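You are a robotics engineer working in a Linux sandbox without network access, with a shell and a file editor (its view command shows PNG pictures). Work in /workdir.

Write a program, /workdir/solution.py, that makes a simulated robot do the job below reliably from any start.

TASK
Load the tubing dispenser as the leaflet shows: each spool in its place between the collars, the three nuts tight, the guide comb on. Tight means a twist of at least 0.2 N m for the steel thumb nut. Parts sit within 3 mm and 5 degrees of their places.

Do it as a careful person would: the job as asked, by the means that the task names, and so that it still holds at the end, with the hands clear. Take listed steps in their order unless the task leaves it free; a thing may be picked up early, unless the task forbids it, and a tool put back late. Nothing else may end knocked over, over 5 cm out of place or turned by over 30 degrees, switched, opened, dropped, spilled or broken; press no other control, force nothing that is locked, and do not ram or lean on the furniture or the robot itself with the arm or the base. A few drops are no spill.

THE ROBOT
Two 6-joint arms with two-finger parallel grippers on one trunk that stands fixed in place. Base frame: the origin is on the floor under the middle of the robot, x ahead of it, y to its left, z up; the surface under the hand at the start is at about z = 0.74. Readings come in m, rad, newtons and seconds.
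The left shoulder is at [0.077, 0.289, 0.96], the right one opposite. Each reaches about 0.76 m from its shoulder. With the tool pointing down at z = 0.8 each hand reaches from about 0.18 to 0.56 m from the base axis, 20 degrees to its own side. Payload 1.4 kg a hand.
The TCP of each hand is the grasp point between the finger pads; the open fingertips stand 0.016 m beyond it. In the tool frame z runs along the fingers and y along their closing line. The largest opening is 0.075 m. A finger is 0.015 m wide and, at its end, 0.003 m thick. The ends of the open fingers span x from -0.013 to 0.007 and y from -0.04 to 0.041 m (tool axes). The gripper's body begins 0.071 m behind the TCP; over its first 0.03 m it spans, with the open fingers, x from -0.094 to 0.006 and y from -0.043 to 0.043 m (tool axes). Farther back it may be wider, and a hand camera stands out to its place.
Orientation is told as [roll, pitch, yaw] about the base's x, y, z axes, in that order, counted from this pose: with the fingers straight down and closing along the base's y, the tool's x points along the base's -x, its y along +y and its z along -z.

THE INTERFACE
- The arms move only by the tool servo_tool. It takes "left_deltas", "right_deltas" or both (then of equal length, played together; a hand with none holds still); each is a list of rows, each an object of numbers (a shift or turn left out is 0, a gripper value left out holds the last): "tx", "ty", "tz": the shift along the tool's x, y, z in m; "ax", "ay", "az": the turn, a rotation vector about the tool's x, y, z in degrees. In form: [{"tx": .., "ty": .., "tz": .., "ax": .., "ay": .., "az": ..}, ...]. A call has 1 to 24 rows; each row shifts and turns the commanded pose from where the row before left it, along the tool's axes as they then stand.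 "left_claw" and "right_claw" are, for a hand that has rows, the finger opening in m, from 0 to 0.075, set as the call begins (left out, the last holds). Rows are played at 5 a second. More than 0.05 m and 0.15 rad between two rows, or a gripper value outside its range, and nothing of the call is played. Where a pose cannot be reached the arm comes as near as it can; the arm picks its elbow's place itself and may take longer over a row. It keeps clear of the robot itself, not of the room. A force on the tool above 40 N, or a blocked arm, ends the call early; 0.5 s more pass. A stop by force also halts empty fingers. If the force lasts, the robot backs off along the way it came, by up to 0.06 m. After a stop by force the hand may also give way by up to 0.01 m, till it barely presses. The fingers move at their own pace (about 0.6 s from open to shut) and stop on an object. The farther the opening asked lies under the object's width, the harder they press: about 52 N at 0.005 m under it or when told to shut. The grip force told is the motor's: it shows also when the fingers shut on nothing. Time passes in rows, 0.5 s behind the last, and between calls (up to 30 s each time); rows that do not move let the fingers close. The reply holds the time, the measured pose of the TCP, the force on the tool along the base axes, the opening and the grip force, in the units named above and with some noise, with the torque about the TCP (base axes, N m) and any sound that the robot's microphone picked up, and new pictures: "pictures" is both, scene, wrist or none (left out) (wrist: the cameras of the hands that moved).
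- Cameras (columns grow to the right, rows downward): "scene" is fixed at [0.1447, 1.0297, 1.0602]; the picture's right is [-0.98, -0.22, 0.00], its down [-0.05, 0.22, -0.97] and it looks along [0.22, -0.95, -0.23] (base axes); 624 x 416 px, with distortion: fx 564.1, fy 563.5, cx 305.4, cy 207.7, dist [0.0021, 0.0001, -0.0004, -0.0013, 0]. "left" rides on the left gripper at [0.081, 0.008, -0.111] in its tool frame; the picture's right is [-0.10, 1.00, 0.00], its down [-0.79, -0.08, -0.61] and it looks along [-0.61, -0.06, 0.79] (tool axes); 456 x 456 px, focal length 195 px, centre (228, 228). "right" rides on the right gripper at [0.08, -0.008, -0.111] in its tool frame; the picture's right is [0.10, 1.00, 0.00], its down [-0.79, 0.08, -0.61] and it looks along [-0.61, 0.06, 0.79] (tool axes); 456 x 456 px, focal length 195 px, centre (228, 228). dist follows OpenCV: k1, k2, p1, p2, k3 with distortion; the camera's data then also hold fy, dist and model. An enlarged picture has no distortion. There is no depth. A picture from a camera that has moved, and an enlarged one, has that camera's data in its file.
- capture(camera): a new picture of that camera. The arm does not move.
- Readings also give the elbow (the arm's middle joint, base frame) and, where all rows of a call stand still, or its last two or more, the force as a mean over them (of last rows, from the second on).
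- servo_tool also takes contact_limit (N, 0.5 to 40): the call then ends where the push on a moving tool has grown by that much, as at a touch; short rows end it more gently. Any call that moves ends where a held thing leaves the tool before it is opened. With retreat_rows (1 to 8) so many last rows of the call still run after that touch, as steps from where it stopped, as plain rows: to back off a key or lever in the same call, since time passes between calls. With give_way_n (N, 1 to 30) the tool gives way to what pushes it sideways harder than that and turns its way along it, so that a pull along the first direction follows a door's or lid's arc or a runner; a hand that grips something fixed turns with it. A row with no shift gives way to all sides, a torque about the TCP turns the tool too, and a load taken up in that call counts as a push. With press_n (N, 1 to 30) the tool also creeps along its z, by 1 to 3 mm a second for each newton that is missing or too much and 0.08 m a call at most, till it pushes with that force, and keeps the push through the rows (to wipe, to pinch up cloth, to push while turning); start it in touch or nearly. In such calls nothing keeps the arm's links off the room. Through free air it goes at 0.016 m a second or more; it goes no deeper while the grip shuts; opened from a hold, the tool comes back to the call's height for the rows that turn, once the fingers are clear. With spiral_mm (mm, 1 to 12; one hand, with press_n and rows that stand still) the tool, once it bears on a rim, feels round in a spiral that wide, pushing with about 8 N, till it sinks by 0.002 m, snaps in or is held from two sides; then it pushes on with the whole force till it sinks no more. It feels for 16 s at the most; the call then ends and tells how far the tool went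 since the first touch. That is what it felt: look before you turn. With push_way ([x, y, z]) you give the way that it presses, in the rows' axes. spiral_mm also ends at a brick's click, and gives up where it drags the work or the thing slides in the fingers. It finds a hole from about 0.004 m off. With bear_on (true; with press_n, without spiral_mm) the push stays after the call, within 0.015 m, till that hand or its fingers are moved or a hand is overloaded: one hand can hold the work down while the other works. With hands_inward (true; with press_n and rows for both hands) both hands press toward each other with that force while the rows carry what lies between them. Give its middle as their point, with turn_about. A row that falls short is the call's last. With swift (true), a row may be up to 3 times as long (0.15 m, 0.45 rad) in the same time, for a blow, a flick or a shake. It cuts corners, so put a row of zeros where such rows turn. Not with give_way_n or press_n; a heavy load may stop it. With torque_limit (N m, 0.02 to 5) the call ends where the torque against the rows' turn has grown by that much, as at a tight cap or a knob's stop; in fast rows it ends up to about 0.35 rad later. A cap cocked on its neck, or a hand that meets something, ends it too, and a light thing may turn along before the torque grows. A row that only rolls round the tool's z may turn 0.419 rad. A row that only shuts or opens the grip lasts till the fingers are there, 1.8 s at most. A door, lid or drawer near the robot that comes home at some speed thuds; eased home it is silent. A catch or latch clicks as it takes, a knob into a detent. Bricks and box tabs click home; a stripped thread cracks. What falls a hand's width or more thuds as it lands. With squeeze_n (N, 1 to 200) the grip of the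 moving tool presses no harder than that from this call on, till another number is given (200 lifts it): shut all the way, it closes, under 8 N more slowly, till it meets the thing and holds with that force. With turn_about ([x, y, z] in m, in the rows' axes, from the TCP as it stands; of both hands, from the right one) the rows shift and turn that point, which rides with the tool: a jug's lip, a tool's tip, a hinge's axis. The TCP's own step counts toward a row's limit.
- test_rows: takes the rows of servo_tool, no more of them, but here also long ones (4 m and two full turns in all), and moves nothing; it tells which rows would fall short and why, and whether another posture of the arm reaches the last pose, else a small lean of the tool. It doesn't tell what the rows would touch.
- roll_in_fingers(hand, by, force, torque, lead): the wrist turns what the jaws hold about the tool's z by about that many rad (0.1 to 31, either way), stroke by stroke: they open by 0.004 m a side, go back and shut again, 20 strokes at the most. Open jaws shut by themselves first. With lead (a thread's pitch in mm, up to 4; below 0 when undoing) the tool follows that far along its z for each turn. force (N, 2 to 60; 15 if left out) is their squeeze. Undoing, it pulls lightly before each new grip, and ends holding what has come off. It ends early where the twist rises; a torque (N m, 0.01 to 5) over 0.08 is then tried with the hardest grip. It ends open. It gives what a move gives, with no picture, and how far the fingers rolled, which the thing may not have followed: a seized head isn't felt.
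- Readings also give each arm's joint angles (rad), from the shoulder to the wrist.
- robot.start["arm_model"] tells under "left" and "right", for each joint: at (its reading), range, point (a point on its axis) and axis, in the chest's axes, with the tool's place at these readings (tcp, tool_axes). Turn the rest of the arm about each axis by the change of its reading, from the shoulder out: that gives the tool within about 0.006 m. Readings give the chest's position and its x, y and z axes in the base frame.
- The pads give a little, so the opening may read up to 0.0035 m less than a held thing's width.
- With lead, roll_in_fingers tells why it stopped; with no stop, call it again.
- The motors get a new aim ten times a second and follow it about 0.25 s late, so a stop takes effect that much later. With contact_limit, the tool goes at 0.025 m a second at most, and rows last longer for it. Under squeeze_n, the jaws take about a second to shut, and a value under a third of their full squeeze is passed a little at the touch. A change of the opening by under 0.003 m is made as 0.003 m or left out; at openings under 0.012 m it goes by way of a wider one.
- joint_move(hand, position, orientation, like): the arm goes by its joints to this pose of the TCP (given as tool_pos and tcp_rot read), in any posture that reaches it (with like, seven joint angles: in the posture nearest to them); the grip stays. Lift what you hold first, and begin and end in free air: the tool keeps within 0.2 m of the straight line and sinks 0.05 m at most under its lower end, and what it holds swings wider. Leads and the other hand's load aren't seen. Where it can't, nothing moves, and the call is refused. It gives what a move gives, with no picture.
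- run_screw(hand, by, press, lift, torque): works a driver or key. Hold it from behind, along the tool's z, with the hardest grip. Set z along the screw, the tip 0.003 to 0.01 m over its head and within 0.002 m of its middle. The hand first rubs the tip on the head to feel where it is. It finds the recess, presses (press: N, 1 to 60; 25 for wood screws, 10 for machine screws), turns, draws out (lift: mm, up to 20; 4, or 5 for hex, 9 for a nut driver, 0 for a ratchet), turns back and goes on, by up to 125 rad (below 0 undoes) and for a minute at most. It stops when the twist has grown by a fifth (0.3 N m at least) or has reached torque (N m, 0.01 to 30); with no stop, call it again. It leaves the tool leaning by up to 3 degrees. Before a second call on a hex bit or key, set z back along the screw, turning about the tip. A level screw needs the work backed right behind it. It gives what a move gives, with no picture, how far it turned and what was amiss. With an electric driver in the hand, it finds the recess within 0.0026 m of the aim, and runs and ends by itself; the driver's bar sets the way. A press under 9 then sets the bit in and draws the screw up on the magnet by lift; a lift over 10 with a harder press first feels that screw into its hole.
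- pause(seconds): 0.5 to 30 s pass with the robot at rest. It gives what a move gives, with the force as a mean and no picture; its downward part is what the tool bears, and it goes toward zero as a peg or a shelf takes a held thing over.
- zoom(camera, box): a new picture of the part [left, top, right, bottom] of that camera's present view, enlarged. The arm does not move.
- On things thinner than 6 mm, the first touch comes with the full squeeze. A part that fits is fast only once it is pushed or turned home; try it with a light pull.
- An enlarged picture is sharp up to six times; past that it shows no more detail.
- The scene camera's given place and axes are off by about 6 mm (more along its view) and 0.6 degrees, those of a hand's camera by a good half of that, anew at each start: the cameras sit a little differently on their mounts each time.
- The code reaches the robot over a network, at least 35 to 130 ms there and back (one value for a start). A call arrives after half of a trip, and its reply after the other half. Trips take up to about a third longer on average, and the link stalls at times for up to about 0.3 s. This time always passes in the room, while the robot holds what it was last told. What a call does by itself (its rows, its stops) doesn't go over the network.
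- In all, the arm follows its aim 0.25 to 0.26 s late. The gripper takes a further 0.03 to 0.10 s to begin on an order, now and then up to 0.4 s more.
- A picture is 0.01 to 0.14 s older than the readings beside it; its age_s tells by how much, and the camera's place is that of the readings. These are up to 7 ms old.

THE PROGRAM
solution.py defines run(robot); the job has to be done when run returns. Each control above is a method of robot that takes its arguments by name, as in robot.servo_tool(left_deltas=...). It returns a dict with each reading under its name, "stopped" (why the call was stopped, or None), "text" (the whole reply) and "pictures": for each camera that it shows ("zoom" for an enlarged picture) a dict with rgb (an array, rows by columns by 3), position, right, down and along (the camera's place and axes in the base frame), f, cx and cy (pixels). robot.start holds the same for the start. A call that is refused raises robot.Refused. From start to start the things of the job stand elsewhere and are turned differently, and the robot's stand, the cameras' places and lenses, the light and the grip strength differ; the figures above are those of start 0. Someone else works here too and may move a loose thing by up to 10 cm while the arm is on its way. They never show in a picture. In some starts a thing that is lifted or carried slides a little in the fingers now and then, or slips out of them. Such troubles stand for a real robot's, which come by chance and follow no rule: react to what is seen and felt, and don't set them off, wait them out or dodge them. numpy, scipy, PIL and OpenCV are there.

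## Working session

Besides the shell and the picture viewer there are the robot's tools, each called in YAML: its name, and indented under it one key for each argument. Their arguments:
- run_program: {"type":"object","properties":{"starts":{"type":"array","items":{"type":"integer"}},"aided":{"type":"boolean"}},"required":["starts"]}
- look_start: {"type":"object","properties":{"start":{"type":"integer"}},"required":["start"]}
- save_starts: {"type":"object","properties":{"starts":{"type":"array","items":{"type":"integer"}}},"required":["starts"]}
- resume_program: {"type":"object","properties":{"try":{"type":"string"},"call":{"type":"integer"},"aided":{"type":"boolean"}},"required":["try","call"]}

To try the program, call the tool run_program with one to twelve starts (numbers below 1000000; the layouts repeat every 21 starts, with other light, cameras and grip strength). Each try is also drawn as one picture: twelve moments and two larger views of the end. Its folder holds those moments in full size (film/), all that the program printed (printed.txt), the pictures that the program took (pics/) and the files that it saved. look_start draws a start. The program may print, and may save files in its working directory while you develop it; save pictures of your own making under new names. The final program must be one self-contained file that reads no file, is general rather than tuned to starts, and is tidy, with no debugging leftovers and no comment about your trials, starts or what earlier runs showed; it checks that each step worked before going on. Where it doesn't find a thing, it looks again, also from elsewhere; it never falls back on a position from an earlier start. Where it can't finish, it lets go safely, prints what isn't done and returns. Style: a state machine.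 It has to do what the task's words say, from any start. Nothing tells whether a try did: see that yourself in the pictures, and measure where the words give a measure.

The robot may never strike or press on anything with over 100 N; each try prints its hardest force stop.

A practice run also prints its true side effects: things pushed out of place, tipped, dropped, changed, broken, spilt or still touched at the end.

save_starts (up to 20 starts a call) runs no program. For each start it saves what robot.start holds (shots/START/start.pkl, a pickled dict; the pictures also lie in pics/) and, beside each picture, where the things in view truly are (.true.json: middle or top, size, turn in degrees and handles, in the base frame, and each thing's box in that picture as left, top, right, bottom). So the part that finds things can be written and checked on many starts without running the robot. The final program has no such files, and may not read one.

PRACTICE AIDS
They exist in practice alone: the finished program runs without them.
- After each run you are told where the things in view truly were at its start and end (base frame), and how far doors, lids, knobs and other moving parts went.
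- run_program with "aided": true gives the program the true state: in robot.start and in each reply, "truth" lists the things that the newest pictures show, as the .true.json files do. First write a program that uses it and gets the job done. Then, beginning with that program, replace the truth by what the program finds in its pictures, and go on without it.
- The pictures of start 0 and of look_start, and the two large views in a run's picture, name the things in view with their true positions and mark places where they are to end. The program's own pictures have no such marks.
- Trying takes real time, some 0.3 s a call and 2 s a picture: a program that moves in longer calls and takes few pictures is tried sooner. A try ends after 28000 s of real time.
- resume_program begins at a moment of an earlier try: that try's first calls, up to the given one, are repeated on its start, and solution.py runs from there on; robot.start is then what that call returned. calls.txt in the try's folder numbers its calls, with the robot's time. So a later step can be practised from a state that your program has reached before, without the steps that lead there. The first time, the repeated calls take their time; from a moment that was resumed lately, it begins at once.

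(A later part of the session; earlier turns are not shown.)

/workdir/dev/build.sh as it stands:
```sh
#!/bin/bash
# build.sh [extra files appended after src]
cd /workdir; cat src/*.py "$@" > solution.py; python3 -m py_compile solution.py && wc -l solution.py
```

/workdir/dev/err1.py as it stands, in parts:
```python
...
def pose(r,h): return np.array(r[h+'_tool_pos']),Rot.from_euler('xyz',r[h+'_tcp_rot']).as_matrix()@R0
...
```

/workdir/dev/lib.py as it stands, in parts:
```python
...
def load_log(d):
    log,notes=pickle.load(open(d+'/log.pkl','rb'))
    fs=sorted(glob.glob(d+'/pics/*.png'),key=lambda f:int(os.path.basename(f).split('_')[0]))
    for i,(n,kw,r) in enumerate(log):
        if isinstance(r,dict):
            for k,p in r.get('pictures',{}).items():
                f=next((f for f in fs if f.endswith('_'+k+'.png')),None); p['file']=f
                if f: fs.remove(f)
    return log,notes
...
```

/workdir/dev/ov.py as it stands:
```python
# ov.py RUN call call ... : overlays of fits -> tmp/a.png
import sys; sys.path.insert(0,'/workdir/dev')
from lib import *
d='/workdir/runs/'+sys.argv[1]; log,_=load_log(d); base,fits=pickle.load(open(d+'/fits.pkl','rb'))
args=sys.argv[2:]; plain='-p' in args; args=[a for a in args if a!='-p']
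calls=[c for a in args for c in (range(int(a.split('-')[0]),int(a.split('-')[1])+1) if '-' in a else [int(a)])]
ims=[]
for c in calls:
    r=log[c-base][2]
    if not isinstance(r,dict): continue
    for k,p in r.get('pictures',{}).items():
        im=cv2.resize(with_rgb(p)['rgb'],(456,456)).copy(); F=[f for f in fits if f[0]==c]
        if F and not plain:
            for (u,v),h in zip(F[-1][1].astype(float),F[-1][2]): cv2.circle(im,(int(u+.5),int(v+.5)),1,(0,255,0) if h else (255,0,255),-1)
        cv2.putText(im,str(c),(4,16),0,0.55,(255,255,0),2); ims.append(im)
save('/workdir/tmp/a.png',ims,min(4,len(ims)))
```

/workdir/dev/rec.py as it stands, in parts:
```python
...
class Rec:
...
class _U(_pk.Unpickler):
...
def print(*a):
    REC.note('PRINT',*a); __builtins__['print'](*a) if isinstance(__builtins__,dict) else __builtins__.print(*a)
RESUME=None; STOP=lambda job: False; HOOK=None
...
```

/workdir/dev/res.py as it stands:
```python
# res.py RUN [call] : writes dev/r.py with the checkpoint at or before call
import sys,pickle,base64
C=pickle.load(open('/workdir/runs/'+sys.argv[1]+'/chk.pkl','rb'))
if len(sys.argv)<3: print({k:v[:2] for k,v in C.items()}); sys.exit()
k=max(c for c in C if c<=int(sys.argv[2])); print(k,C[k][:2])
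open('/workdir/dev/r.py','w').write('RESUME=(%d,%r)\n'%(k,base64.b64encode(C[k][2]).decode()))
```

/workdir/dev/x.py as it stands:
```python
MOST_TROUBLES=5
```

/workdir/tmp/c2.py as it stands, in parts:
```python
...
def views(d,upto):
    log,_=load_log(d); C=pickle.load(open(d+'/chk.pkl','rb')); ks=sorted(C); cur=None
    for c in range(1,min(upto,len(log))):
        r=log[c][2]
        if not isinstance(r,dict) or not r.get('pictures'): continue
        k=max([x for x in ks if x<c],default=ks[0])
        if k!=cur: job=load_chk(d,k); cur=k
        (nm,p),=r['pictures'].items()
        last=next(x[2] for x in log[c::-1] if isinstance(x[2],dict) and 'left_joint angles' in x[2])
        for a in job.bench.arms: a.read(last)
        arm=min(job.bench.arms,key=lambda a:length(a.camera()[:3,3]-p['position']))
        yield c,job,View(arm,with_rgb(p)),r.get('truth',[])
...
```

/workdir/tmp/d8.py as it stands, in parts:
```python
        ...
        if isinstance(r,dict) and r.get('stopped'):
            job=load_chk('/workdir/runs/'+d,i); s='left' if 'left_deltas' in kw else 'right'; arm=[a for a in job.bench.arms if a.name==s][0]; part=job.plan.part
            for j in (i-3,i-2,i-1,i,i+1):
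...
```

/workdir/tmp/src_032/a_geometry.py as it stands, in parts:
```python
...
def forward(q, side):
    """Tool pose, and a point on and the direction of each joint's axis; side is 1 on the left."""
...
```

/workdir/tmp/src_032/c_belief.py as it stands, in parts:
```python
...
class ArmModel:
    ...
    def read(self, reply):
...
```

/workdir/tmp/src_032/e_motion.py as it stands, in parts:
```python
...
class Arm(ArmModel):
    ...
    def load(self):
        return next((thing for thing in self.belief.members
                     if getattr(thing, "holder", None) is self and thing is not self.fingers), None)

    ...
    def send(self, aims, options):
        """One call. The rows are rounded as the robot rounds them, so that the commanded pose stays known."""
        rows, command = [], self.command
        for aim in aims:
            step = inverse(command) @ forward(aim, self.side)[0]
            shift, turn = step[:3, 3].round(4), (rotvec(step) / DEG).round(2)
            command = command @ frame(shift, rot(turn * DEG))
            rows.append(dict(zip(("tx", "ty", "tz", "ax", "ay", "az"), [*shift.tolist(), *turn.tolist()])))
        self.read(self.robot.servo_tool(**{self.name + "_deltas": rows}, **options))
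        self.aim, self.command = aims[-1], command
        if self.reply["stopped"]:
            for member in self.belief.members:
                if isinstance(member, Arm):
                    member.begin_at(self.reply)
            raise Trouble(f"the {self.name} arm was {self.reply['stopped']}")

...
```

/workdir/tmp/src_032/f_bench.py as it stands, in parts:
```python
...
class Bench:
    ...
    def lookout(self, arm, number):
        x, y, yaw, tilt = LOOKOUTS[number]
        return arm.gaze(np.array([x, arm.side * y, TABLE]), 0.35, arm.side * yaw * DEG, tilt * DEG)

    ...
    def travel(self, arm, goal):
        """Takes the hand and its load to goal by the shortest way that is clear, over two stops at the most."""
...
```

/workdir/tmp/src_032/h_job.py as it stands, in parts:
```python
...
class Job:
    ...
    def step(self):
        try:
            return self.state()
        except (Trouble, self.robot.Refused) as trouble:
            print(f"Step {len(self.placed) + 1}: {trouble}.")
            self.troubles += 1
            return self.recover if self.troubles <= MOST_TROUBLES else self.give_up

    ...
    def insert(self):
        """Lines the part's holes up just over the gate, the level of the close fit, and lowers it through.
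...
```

```bash
cd /workdir; cat > dev/sh.sh <<'E'
#!/bin/bash
awk -v a=$2 -v b=$3 '{n=substr($1,2)+0; if(n>=a&&n<=b)print}' /workdir/runs/$1/notes.txt | sed -E 's/[a-z ]+ 0\.00\/0//g' | grep -v "   way\|   slid 1" | cut -c1-${4:-150}
E
chmod +x dev/sh.sh; grep PRINT runs/032_start{18,39}/notes.txt | cut -c6-; dev/sh.sh 032_start18 520 552 | grep -v "   fit"
```

```text
032_start18/notes.txt:[314] PRINT Step 13: the right hand does not get to its goal.
032_start18/notes.txt:[553] PRINT Step 20: the left hand does not get to its goal.
032_start18/notes.txt:[561] PRINT Step 20: the right hand does not get to its goal.
032_start18/notes.txt:[569] PRINT Step 20: the left hand does not get to its goal.
032_start18/notes.txt:[577] PRINT Step 20: the left hand does not get to its goal.
032_start18/notes.txt:[586] PRINT Step 20: the right hand does not get to its goal.
032_start18/notes.txt:[594] PRINT Step 20: the left hand does not get to its goal.
032_start18/notes.txt:[598] PRINT Not done. Not in place: comb. Nuts not tight: 2.
032_start39/notes.txt:[274] PRINT Step 12: the left hand does not get to its goal.
032_start39/notes.txt:[295] PRINT Step 12: the left hand does not get to its goal.
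032_start39/notes.txt:[492] PRINT Step 19: the nut is not in its place.
032_start39/notes.txt:[533] PRINT Step 19: no nut is to be found.
032_start39/notes.txt:[574] PRINT Step 19: no nut is to be found.
032_start39/notes.txt:[615] PRINT Step 19: no nut is to be found.
032_start39/notes.txt:[656] PRINT Step 19: no nut is to be found.
032_start39/notes.txt:[697] PRINT Step 19: no nut is to be found.
032_start39/notes.txt:[699] PRINT Not done. Not in place: nut, comb. Nuts not tight: 3.
[520]    stroke 0.10 [-0.6  0.6  0.4]
[522]    stroke 0.06 [-0.4  1.  -1.5]
[524]    stroke 0.00 [-0.8  0.1 -2. ]
[526]    stroke 0.06 [-0.7 -0.1 -1.9]
[528]    stroke 0.07 [-1.   0.1 -2.2]
[530]    stroke 0.03 [-0.5  0.6 -5.9]
[532]    stroke 0.16 [ 0.1  1.5 -1.8]
[533] == tighten 19
[534]    at [ 0.7  2.3 -3.2]
[543]    twists [0.26, 0.33, 0.22, 0.23, 0.35, 0.36, 0.41, 0.47]
[544] == leave_nut 19
[545] == gauge_nut 19
[546]    confirm base [95.]
[547]    confirm nut [86.4]
[547]    gauge -0.56
[547] == choose 19
[547] == reach_nut 19
[549] == gauge_nut 19
[550]    confirm base [78.2]
[551]    confirm nut [93.4]
[551]    gauge 6.64
[551] == run_down 19
```

```bash
cd /workdir; dev/sh.sh 032_start18 549 570; cat > tmp/q4.py <<'E'
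import sys; sys.path.insert(0,'/workdir/dev')
from lib import *
def show(run,calls):
    log,notes=load_log('/workdir/runs/'+run)
    for n in notes:
        if n[0] in calls:
            r=log[n[0]][2]; print(n[0],n[1],'want-q',(n[2]-n[3])*1000,'q',n[3],r[n[1]+'_tool_pos'],r[n[1]+'_force'],r[n[1]+'_opening'])
if __name__=='__main__': show(sys.argv[1],range(int(sys.argv[2]),int(sys.argv[3])+1))
E
python3 tmp/q4.py 032_start18 549 562; python3 dev/ov.py 032_start18 550 551 558 559 566 567 574 575
```

```text
[549] == gauge_nut 19
[550]    fit base 0.78/80 spool 0.89/132 spool 0.79/189 spool 0.73/183 spool 0.45/15 spool 0.66/204 spool 0.73/164 white collar 0.79/14 white collar 0
[550]    confirm base [78.2]
[551]    fit nut 0.93/61 | base 0.06/2
[551]    confirm nut [93.4]
[551]    gauge 6.64
[551] == run_down 19
[553]    land [-6.7  0.3] high [23.9]
[553] PRINT Step 20: the left hand does not get to its goal.
[553] == recover 19
[554] == search 19
[554] == choose 19
[554] == reach_nut 19
[557] == gauge_nut 19
[558]    fit base 0.64/192 spool 0.54/188 spool 0.68/194 spool 0.64/223 spacer 0.71/2 spool 0.67/216 spool 0.65/200 spool 0.70/209 white collar 0.00/1
[558]    confirm base [64.1]
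[559]    fit nut 0.83/63 | base 0.00/2 space 0.00/1 nut 0.00/14
[559]    confirm nut [83.4]
[559]    gauge 6.69
[559] == run_down 19
[561]    land [159.2 224.3] high [110.2]
[561] PRINT Step 20: the right hand does not get to its goal.
[561] == recover 19
[562] == search 19
[562] == choose 19
[562] == reach_nut 19
[565] == gauge_nut 19
[566]    fit base 0.95/59 spool 0.68/182 spool 0.82/188 spool 0.88/153 spool 0.68/203 spool 0.51/23 spool 0.72/149 white collar 0.53/17 white collar 0
[566]    confirm base [94.9]
[567]    fit nut 0.92/61 | 
[567]    confirm nut [91.6]
[567]    gauge 6.73
[567] == run_down 19
[569]    land [-7.4 -2.9] high [25.5]
[569] PRINT Step 20: the left hand does not get to its goal.
[569] == recover 19
[570] == search 19
[570] == choose 19
[570] == reach_nut 19
549 left want-q [ -2.54 -39.91  78.86 -68.22 -23.6  -49.95] q [0.54 0.6  1.37 0.4  1.62 0.11] [0.5352, 0.0179, 0.9315] [2.1, -0.9, -0.8] 0.0452
552 left want-q [  10.23 -124.67  241.5  -128.36   18.27    9.8 ] q [0.68 1.14 0.33 1.34 2.29 1.14] [0.5382, 0.0133, 0.9314] [-1.7, 2.5, -0.7] 0.0452
553 left want-q [  12.69 -178.16  452.88 -276.7    19.69    8.74] q [0.68 1.17 0.28 1.37 2.29 1.14] [0.5402, 0.0133, 0.9355] [0.1, 0.5, -0.1] 0.0452
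555 left want-q [ -702.13 -1294.29  1669.9   -130.88  -705.93 -1106.6 ] q [0.68 1.17 0.28 1.37 2.29 1.13] [0.5404, 0.0148, 0.9355] [0.1, 0.4, -0.9] 0.0452
557 right want-q [ 164.82  400.06 -234.61 -488.58    8.55  -92.17] q [0.45 0.13 1.77 0.6  1.6  0.14] [0.4315, -0.1164, 0.9788] [-2.4, -1.1, -0.3] 0.0452
560 right want-q [ 225.3   478.72 -632.25 -171.59    6.91    0.74] q [ 0.21  0.46  1.39  1.12  0.78 -1.  ] [0.4355, -0.1268, 0.9685] [-2.4, 0.3, -0.3] 0.0452
561 right want-q [ 425.32  612.45 -526.19 -635.84  -30.33   70.67] q [ 0.01  0.32  1.39  1.48  0.82 -1.07] [0.3804, -0.2106, 1.015] [3.3, -1.0, 0.7] 0.0452
```

View /workdir/tmp/a.png

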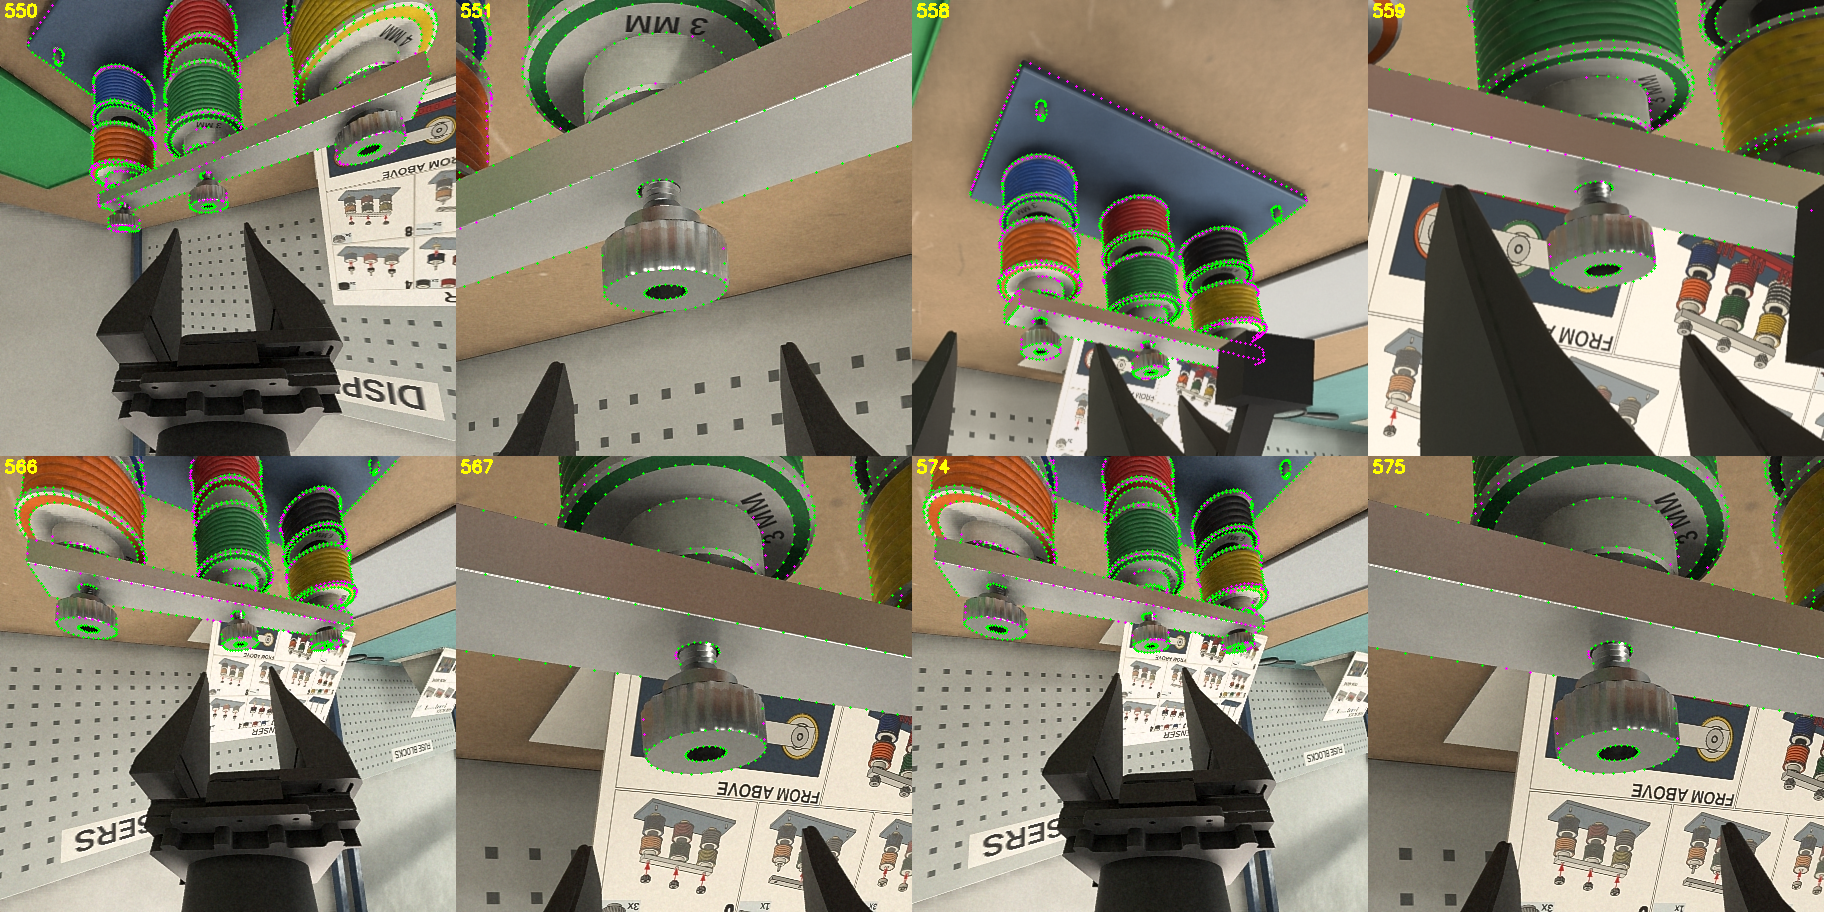

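```bash
cd /workdir; python3 tmp/q4.py 032_start18 530 549 | cut -c1-150; cat > tmp/q9.py <<'E'
import sys,re,collections; sys.path.insert(0,'/workdir/dev')
from lib import *
keys=('clock','left_','right_','chest','left joints','right joints')
C=collections.defaultdict(list)
for d in sorted(glob.glob('/workdir/runs/03[12]_*')):
    log,_=pickle.load(open(d+'/log.pkl','rb'))
    for i,(n,kw,r) in enumerate(log):
        if isinstance(r,dict) and n=='servo_tool':
            for l in r['text'].split('\n'):
                if l and not l.startswith(keys): C[re.sub(r'-?[\d.]+','#',l)].append(d[-9:].replace('start','s')+':%d'%i)
for k,v in C.items(): print(len(v),k[:400],v[:14] if len(v)<300 else '')
log,_=pickle.load(open('/workdir/runs/032_start18/log.pkl','rb'))
for i in (548,549,552,553,554,555):
    print(i,len(log[i][1].get('left_deltas',[])),log[i][2]['clock'],[l for l in log[i][2]['text'].split('\n') if not l.startswith(keys)],log[i][2]['left_joint angles'])
E
python3 tmp/q9.py
```

```text
530 left want-q [ -1.04   2.11 -26.93  22.07  -2.89  -4.74] q [ 0.32  0.92  0.82  1.19  1.19 -1.  ] [0.5346, 0.1122, 0.897] [-8.2, 2.2, 0.5] 0.0248
531 left want-q [-0.48 -3.36  4.16 -2.14 -0.82  1.69] q [0.45 0.94 0.75 1.25 1.97 1.12] [0.5358, 0.1028, 0.9031] [-4.7, 2.6, -1.5] 0.0368
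532 left want-q [  3.02   5.91 -18.49  13.09   1.13 -17.74] q [ 0.32  0.91  0.81  1.2   1.19 -0.99] [0.5345, 0.1134, 0.9011] [-3.2, -0.3, 0.3] 0.0248
533 left want-q [-0.9  -7.44  7.51 -2.87 -4.2  -3.16] q [0.41 0.76 1.1  0.87 1.75 0.4 ] [0.5343, 0.1045, 0.9016] [-4.6, 2.5, -1.7] 0.0448
534 left want-q [  3.47   0.98 -13.33   7.61  -1.03  -0.69] q [0.4  0.74 1.14 0.83 1.68 0.26] [0.5337, 0.1094, 0.9004] [-0.3, -0.4, -0.3] 0.0448
536 left want-q [  0.54  -1.71  -6.78   1.71  -6.64 -32.8 ] q [0.4  0.74 1.14 0.83 1.66 0.24] [0.5333, 0.1077, 0.9008] [0.6, -1.1, -5.2] 0.0248
537 left want-q [  0.97  -3.78  -2.43   0.49  -6.02 -34.92] q [0.39 0.74 1.14 0.83 1.64 0.19] [0.5339, 0.1078, 0.901] [1.2, -2.1, -3.4] 0.0248
538 left want-q [  1.23  -6.17   0.66  -0.99  -3.75 -27.85] q [0.39 0.74 1.14 0.82 1.61 0.14] [0.534, 0.108, 0.9007] [2.0, -2.0, -0.4] 0.0244
539 left want-q [  1.25  -7.48   2.02  -0.54  -4.81 -29.68] q [0.38 0.74 1.14 0.82 1.59 0.09] [0.5343, 0.1082, 0.9004] [0.0, -0.9, 0.0] 0.0244
540 left want-q [  0.45  -6.01  -0.05   3.41  -9.32 -38.67] q [0.38 0.74 1.14 0.82 1.57 0.05] [0.5346, 0.1082, 0.9006] [3.2, -1.4, 0.2] 0.024
541 left want-q [  1.53  -6.07  -0.53   3.81  -7.05 -41.61] q [ 0.38  0.74  1.14  0.82  1.54 -0.  ] [0.5345, 0.1085, 0.9006] [2.1, -1.4, -2.5] 0.024
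542 left want-q [  0.91  -4.44  -3.41   7.73  -9.78 -46.61] q [ 0.37  0.74  1.14  0.82  1.52 -0.05] [0.5346, 0.1086, 0.9006] [1.9, -2.5, -3.7] 0.024
543 left want-q [ -0.26  -2.43  -6.48  12.64 -13.48 -50.7 ] q [ 0.37  0.74  1.14  0.82  1.5  -0.1 ] [0.5348, 0.1086, 0.9008] [1.1, -1.6, -4.0] 0.024
545 left want-q [ -3.09 -13.78  77.08 -58.82 -19.44 -54.97] q [0.39 0.74 0.95 1.   1.61 0.11] [0.5351, 0.1045, 0.9472] [-2.3, 1.7, -1.8] 0.0452
549 left want-q [ -2.54 -39.91  78.86 -68.22 -23.6  -49.95] q [0.54 0.6  1.37 0.4  1.62 0.11] [0.5352, 0.0179, 0.9315] [2.1, -0.9, -0.8] 0.0452
6 stopped in row # (right hand): the held thing left the tool; the commanded pose is now the measured one ['1_s10:27', '1_s15:535', '1_s16:654', '31_s4:584', '32_s0:572', '2_s10:617']
3 stopped in row # (left hand): the held thing left the tool; the commanded pose is now the measured one ['1_s15:525', '32_s0:560', '2_s15:527']
15 left hand out of reach, approached as far as the arm can: row # (row #: the arm can't take that pose from this posture; short by # m and # rad) ['2_s18:544', '2_s18:552', '2_s18:553', '2_s18:555', '2_s18:565', '2_s18:568', '2_s18:569', '2_s18:573', '2_s18:576', '2_s18:577', '2_s18:579', '2_s18:590', '2_s18:593', '2_s18:594']
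1 right hand out of reach, approached as far as the arm can: row # (row #: the arm would meet the other arm; short by # m and # rad) ['2_s18:557']
9 right hand out of reach, approached as far as the arm can: row # (row #: joint # at its end (# is at the shoulder); short by # m and # rad) ['2_s18:561', '2_s18:563', '2_s18:571', '2_s18:581', '2_s18:584', '2_s18:585', '2_s18:588', '2_s18:596', '32_s7:576']
1 right hand out of reach, approached as far as the arm can: row # (row #: the arm can't take that pose from this posture; short by # m and # rad) ['32_s7:391']
548 1 973.3 [] [0.393, 0.745, 0.0, 0.953, 0.998, 1.607, 0.113]
549 8 975.9 [] [0.541, 0.604, 0.0, 1.375, 0.403, 1.616, 0.11]
552 10 979.5 ["left hand out of reach, approached as far as the arm can: row 10 (row 10: the arm can't take that pose from this posture; short by 0.002 m and 0.052 rad)"] [0.684, 1.145, 0.0, 0.335, 1.344, 2.29, 1.138]
553 5 980.2 ["left hand out of reach, approached as far as the arm can: row 1 (row 1: the arm can't take that pose from this posture; short by 0.006 m and 0.0 rad)"] [0.681, 1.166, 0.0, 0.276, 1.37, 2.29, 1.138]
554 1 981.1 [] [0.681, 1.168, 0.0, 0.276, 1.37, 2.29, 1.138]
555 13 983.5 ["left hand out of reach, approached as far as the arm can: row 1 (row 1: the arm can't take that pose from this posture; short by 0.025 m and 0.052 rad)"] [0.679, 1.166, 0.0, 0.276, 1.37, 2.288, 1.126]
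```

```bash
cd /workdir; cat > tmp/q9.py <<'E'
import sys,re,collections; sys.path.insert(0,'/workdir/dev')
from lib import *
keys=('clock','left_','right_','chest','left joints','right joints')
for run,calls in (('032_start18',(543,544,545)),('032_start7',(390,391,392,575,576,577))):
  log,notes=pickle.load(open('/workdir/runs/'+run+'/log.pkl','rb'))
  for i in calls:
    n,kw,r=log[i]
    if n!='servo_tool': print(i,n); continue
    arm='left' if 'left_deltas' in kw else 'right'
    print(i,kw[arm+'_deltas'][:1],len(kw[arm+'_deltas']),{k:v for k,v in kw.items() if 'deltas' not in k},r['clock'],[l for l in r['text'].split('\n') if not l.startswith(keys)],r[arm+'_joint angles'], [k for k in r if not k.startswith(keys)])
    for nn in notes:
        if nn[0]==i: print('    aim',nn[4],'want',nn[2])
E
python3 tmp/q9.py; dev/sh.sh 032_start7 386 395 | grep -v "  fit"; dev/sh.sh 032_start7 570 582 | grep -v "  fit";  python3 tmp/q4.py 032_start7 388 402 | cut -c1-150;  python3 tmp/q4.py 032_start7 574 586 | cut -c1-150
```

```text
543 [{'tx': 0.0003, 'ty': 0.0002, 'tz': -0.0001, 'ax': 1.28, 'ay': 0.08, 'az': 2.72}] 1 {} 967.1 [] [0.37, 0.74, 0.0, 1.141, 0.822, 1.504, -0.096] ['stopped', 'text', 'truth', 'pictures']
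    aim [ 0.37  0.72  1.12  0.84  1.48 -0.15] want [ 0.37  0.74  1.13  0.83  1.49 -0.15]
544 [{'tx': -0.0, 'ty': -0.0, 'tz': 0.0, 'ax': -0.0, 'ay': -0.0, 'az': -0.0}] 1 {'left_claw': 0.045} 968.5 ["left hand out of reach, approached as far as the arm can: row 1 (row 1: the arm can't take that pose from this posture; short by 0.0 m and 0.052 rad)"] [0.372, 0.742, 0.0, 1.141, 0.82, 1.506, -0.091] ['stopped', 'text', 'left hand out of reach, approached as far as the arm can', 'truth', 'pictures']
545 [{'tx': -0.0012, 'ty': -0.003, 'tz': 0.0008, 'ax': -1.97, 'ay': 0.02, 'az': -4.15}] 5 {} 970.1 [] [0.393, 0.744, 0.0, 0.953, 0.998, 1.607, 0.113] ['stopped', 'text', 'truth', 'pictures']
    aim [0.39 0.71 1.02 0.95 1.6  0.06] want [0.39 0.73 1.03 0.94 1.59 0.06]
390 [{'tx': 0.0031, 'ty': -0.0002, 'tz': 0.006, 'ax': 0.0, 'ay': 0.0, 'az': 0.0}] 3 {} 610.3 [] [0.592, 0.349, 0.0, 1.707, 0.925, 2.007, 1.122] ['stopped', 'text', 'truth', 'pictures']
    aim [0.6  0.33 1.69 0.92 2.   1.13] want [0.59 0.35 1.71 0.93 2.01 1.12]
391 [{'tx': -0.0, 'ty': -0.0, 'tz': 0.0, 'ax': 0.0, 'ay': -0.0, 'az': 0.0}] 1 {'right_claw': 0.045} 611.6 ["right hand out of reach, approached as far as the arm can: row 1 (row 1: the arm can't take that pose from this posture; short by 0.0 m and 0.052 rad)"] [0.592, 0.351, 0.0, 1.705, 0.927, 2.007, 1.122] ['stopped', 'text', 'right hand out of reach, approached as far as the arm can', 'truth', 'pictures']
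392 [{'tx': 0.0023, 'ty': -0.0062, 'tz': -0.0011, 'ax': 1.59, 'ay': 0.75, 'az': -0.8}] 3 {} 612.8 [] [0.59, 0.361, 0.0, 1.597, 1.054, 2.007, 1.117] ['stopped', 'text', 'truth', 'pictures']
    aim [0.59 0.32 1.65 0.99 2.   1.12] want [0.59 0.34 1.66 0.98 2.01 1.12]
575 zoom
576 [{'tx': 0.0044, 'ty': 0.0113, 'tz': 0.0055, 'ax': -0.17, 'ay': 5.7, 'az': -1.39}] 7 {} 1306.3 ['right hand out of reach, approached as far as the arm can: row 7 (row 7: joint 4 at its end (1 is at the shoulder); short by 0.004 m and 0.017 rad)'] [0.838, 0.553, 0.0, 1.147, 1.518, 1.595, 0.126] ['stopped', 'text', 'right hand out of reach, approached as far as the arm can', 'truth', 'pictures']
    aim [0.85 0.51 1.2  1.48 1.6  0.14] want [0.85 0.5  1.21 1.47 1.6  0.14]
577 capture
[386]    land [-0.7 -0.2] high [0.2]
[386] == start_nut 18
[387]    sunk -1.12 [-0.3 -0.7] [1.1, 0.4, 5.1]
[389]    pulled -1.00 0.11 [1.6, -0.8, -9.3]
[390] == release 18
[392] == check 18
[393]    confirm nut [81.4]
[393] == choose 19
[393] == reach_nut 19
[571]    twists [0.23, 0.28, 0.46, 0.44]
[572] == leave_nut 19
[573] == gauge_nut 19
[574]    confirm base [98.9]
[575]    confirm nut [93.1]
[575]    gauge -0.48
[575] == choose 19
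388 right want-q [-1.7   6.42 -2.56  4.29 -2.88  8.13] q [0.59 0.35 1.71 0.92 2.01 1.12] [0.3905, -0.1192, 0.9052] [-0.4, -0.6, -1.6] 0.0244
389 right want-q [  1.22  -8.1  -24.64  28.89   3.02  -3.87] q [0.59 0.35 1.71 0.93 2.01 1.12] [0.3899, -0.1194, 0.9057] [1.6, -0.8, -9.3] 0.0244
390 right want-q [-0.96 -0.12 -1.34  2.09 -1.57 -1.16] q [0.59 0.35 1.71 0.92 2.01 1.12] [0.3901, -0.1191, 0.9054] [1.9, -0.5, -5.2] 0.0244
392 right want-q [  1.44 -23.34  64.33 -69.98  -0.53   4.44] q [0.59 0.36 1.6  1.05 2.01 1.12] [0.3909, -0.1203, 0.9279] [-0.9, -1.4, -0.3] 0.0454
394 right want-q [-28.1  -48.21  79.72 -70.7  -34.52 -30.07] q [0.06 0.02 1.77 1.35 1.65 0.06] [0.2954, -0.2954, 0.988] [0.9, 0.9, 0.6] 0.0454
396 left want-q [-4.27  1.57  0.63 -0.47  7.72 -5.67] q [0.61 0.34 1.64 0.79 1.52 0.02] [0.386, 0.0636, 0.9263] [-1.3, 0.8, 1.1] 0.0458
399 left want-q [-1.29 -0.94  0.18 -0.74 -3.19  0.03] q [0.68 0.47 1.45 1.08 1.94 1.08] [0.3912, 0.0647, 0.9272] [-3.6, 3.4, -0.9] 0.0458
400 left want-q [ 2.45 -2.78  1.97 -2.24  5.32 -2.09] q [0.67 0.48 1.52 0.99 1.93 1.08] [0.3916, 0.0641, 0.9029] [0.4, 0.3, 0.1] 0.0458
401 left want-q [  3.03  -0.29 -12.31  10.25  -0.4  -10.21] q [ 0.52  0.5   1.49  1.04  1.15 -1.07] [0.3913, 0.0722, 0.9022] [-2.9, -0.1, -1.5] 0.0248
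402 left want-q [-0.28  1.14 -1.29  5.02 -1.15  0.89] q [0.68 0.48 1.52 0.98 1.94 1.08] [0.3924, 0.0635, 0.9035] [-0.3, 1.2, -0.7] 0.0367
576 right want-q [ 12.17 -52.27  62.45 -46.79   8.14   9.54] q [0.84 0.55 1.15 1.52 1.6  0.13] [0.2917, -0.0409, 0.9764] [-1.1, -0.9, -0.9] 0.0451
578 right want-q [  3.87 -57.32  68.42 -49.86  -2.35   2.07] q [0.59 0.43 1.3  1.32 1.65 0.23] [0.3619, -0.1022, 0.9767] [1.8, 1.9, 1.5] 0.0451
580 right want-q [ -4.44 -43.31  57.99 -47.48 -22.11   1.87] q [0.04 0.54 1.32 0.76 1.64 0.02] [0.5495, -0.2921, 0.9453] [-1.9, 0.3, 0.2] 0.0451
582 right want-q [ -9.73 -41.31  57.91 -48.11 -21.43 -13.21] q [0.02 0.29 1.49 1.23 1.64 0.06] [0.3963, -0.3037, 0.9781] [2.4, 0.8, 0.4] 0.0451
584 right want-q [-16.17 -40.27  58.18 -49.95 -24.95 -19.21] q [0.06 0.02 1.79 1.32 1.64 0.04] [0.2953, -0.2965, 0.984] [2.1, -0.8, 0.7] 0.0451
585 left want-q [-2.7  -3.85  1.57  3.86  6.16 -3.1 ] q [0.76 0.4  1.37 1.44 1.54 0.14] [0.2825, 0.0745, 0.9764] [-0.9, 1.6, -1.3] 0.0451
```

```bash
cd /workdir; python3 dev/res.py 032_start18 544; cat > dev/x_jm.py <<'E'
def angles_of(pose):
    m=pose[:3,:3]@np.diag([-1.0,1.0,-1.0])
    return [float(np.arctan2(m[2,1],m[2,2])),float(-np.arcsin(m[2,0])),float(np.arctan2(m[1,0],m[0,0]))]
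def run(robot):
    global REC
    REC=Rec(robot); REC.state='x'; REC.base=RESUME[0]; job=_U(_io.BytesIO(_zl.decompress(_b64.b64decode(RESUME[1])))).load(); job.state=getattr(job,job.state)
    job.state=job.step()
    arm=job.plan.arm; b=job.bench
    def jm():
        p=forward(arm.aim,arm.side)[0]
        r=robot.joint_move(hand=arm.name,position=p[:3,3].tolist(),orientation=angles_of(p),like=np.insert(arm.aim,2,0).tolist())
        t0=arm.reply['clock']; arm.read(r); arm.command=p
        print('jm',r['clock']-t0,'aim-q',(arm.aim-arm.q)*1000,[l for l in r['text'].split('\n') if not l.startswith(('clock','left_','right_','chest','left joints'))])
    print('aim-q',(arm.aim-arm.q)*1000)
    jm()
    for rep in range(3):
        R=[]
        for n in (3,5,0,1,2,5,3,0):
            b.travel(arm,b.lookout(arm,n)); nn=REC.notes[-1]; R.append((nn[2]-nn[3])*1000)
        print('mean',np.mean(R,0),'sd',np.std(R,0))
        jm()
E
dev/build.sh dev/rec.py dev/x.py dev/r.py dev/x_jm.py; cat > tmp/q10.py <<'E'
import sys; sys.path.insert(0,'/workdir/dev')
from lib import *
log,notes=load_log('/workdir/runs/032_start18')
R=np.array([(n[2]-n[3])*1000 for n in notes if n[1]=='left' and n[0]<540 and n[-1] in('survey','search','choose')]); print(len(R),R.mean(0),R.std(0))
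E
python3 tmp/q10.py
```

```text
533 ('tighten', 19)
1976 solution.py
5 [-0.6  -1.24 -0.51  2.55 -0.35 -3.71] [2.99 2.98 4.06 4.6  4.07 2.66]
```

resume_program:
  try: "032_start18"
  call: 533
  aided: true

```text
start 18: the program ran to its end; ended at 1022 s after 38 calls; force stops 0; side effects: none; picture: runs/033_start18/film.png
truly, at the start (base frame, m): brass foot collar middle [0.393, -0.199, 0.75], turned -96.0 degrees; brass foot collar middle [0.386, -0.26, 0.75], turned -96.0 degrees; brass foot collar middle [0.379, -0.322, 0.75], turned -96.0 degrees; black tubing spool middle [0.528, 0.399, 0.762], turned -41.0 degrees; red tubing spool middle [0.415, 0.348, 0.762], turned 159.0 degrees; blue tubing spool middle [0.611, 0.368, 0.762], turned -1.0 degrees; black spacer middle [0.454, -0.206, 0.753], turned -96.0 degrees; black spacer middle [0.448, -0.267, 0.753], turned -96.0 degrees; black spacer middle [0.441, -0.329, 0.753], turned -96.0 degrees; yellow tubing spool middle [0.58, 0.285, 0.762], turned -121.0 degrees; green tubing spool middle [0.446, 0.43, 0.762], turned -81.0 degrees; orange tubing spool middle [0.497, 0.316, 0.762], turned -161.0 degrees; white brake collar middle [0.516, -0.212, 0.75], turned -96.0 degrees; white brake collar middle [0.509, -0.274, 0.75], turned -96.0 degrees; white brake collar middle [0.502, -0.336, 0.75], turned -96.0 degrees; top bar middle [0.431, -0.002, 0.746], turned -95.0 degrees
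truly, at the end (base frame, m): brass foot collar middle [0.538, 0.019, 0.758], turned -69.0 degrees; brass foot collar middle [0.54, -0.069, 0.758], turned -78.0 degrees; brass foot collar middle [0.536, 0.108, 0.758], turned -51.0 degrees; black tubing spool middle [0.536, 0.107, 0.782], turned -73.0 degrees; red tubing spool middle [0.538, 0.019, 0.782], turned 122.0 degrees; blue tubing spool middle [0.539, -0.069, 0.782], turned -34.0 degrees; black spacer middle [0.54, -0.069, 0.809], turned -83.0 degrees; black spacer middle [0.538, 0.02, 0.809], turned -68.0 degrees; black spacer middle [0.536, 0.108, 0.809], turned -52.0 degrees; yellow tubing spool middle [0.536, 0.107, 0.836], turned -140.0 degrees; green tubing spool middle [0.538, 0.019, 0.836], turned -128.0 degrees; orange tubing spool middle [0.54, -0.068, 0.836], turned 160.0 degrees; white brake collar middle [0.54, -0.068, 0.86], turned -82.0 degrees; white brake collar middle [0.538, 0.02, 0.86], turned -66.0 degrees; white brake collar middle [0.536, 0.108, 0.86], turned -51.0 degrees; top bar middle [0.537, 0.02, 0.873], turned -89.0 degrees
aim-q [ -1.6  12.4  -9.5   7.7 -10.7 -10.5]
jm 0.8000000000000682 aim-q [ -1.7  13.   -9.6   8.4 -10.7 -10.5] []
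mean [-1.8  1.6 -2.2  1.7 -1.6 -2.3] sd [4.4 4.8 8.3 5.7 2.1 4.7]
jm 0.7999999999999545 aim-q [ -1.6  15.3 -14.5  -3.3   5.4   2.2] []
mean [ 1.2 -0.9 -0.3  3.8  1.7  0.6] sd [2.7 5.  7.2 4.5 1.6 3.8]
jm 0.8000000000000682 aim-q [ 5.9  8.5 -7.6 -1.5 12.2  7.3] []
mean [ 2.4 -3.7  4.5  0.4  0.   1.1] sd [2.8 5.3 6.3 4.8 1.9 4.1]
jm 0.7999999999999545 aim-q [ 2.4  8.5 -7.5 -3.4  6.9  0.3] []
```

```bash
cd /workdir; ls; wc -l src/*.py; cat dev/build.sh; cat dev/x.py; cat dev/x_jm.py; ls tries 2>/dev/null | tail -5
```

```text
__pycache__
dev
pics
runs
shots
solution.py
src
start0
tmp
  173 src/a_geometry.py
  187 src/b_shapes.py
  159 src/c_belief.py
  202 src/d_vision.py
  150 src/d_vision2.py
  172 src/e_motion.py
  196 src/f_bench.py
  201 src/g_plan.py
  438 src/h_job.py
 1878 total
#!/bin/bash
# build.sh [extra files appended after src]
cd /workdir; cat src/*.py "$@" > solution.py; python3 -m py_compile solution.py && wc -l solution.py
MOST_TROUBLES=5
def angles_of(pose):
    m=pose[:3,:3]@np.diag([-1.0,1.0,-1.0])
    return [float(np.arctan2(m[2,1],m[2,2])),float(-np.arcsin(m[2,0])),float(np.arctan2(m[1,0],m[0,0]))]
def run(robot):
    global REC
    REC=Rec(robot); REC.state='x'; REC.base=RESUME[0]; job=_U(_io.BytesIO(_zl.decompress(_b64.b64decode(RESUME[1])))).load(); job.state=getattr(job,job.state)
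    job.state=job.step()
    arm=job.plan.arm; b=job.bench
    def jm():
        p=forward(arm.aim,arm.side)[0]
        r=robot.joint_move(hand=arm.name,position=p[:3,3].tolist(),orientation=angles_of(p),like=np.insert(arm.aim,2,0).tolist())
        t0=arm.reply['clock']; arm.read(r); arm.command=p
        print('jm',r['clock']-t0,'aim-q',(arm.aim-arm.q)*1000,[l for l in r['text'].split('\n') if not l.startswith(('clock','left_','right_','chest','left joints'))])
    print('aim-q',(arm.aim-arm.q)*1000)
    jm()
    for rep in range(3):
        R=[]
        for n in (3,5,0,1,2,5,3,0):
            b.travel(arm,b.lookout(arm,n)); nn=REC.notes[-1]; R.append((nn[2]-nn[3])*1000)
        print('mean',np.mean(R,0),'sd',np.std(R,0))
        jm()
```

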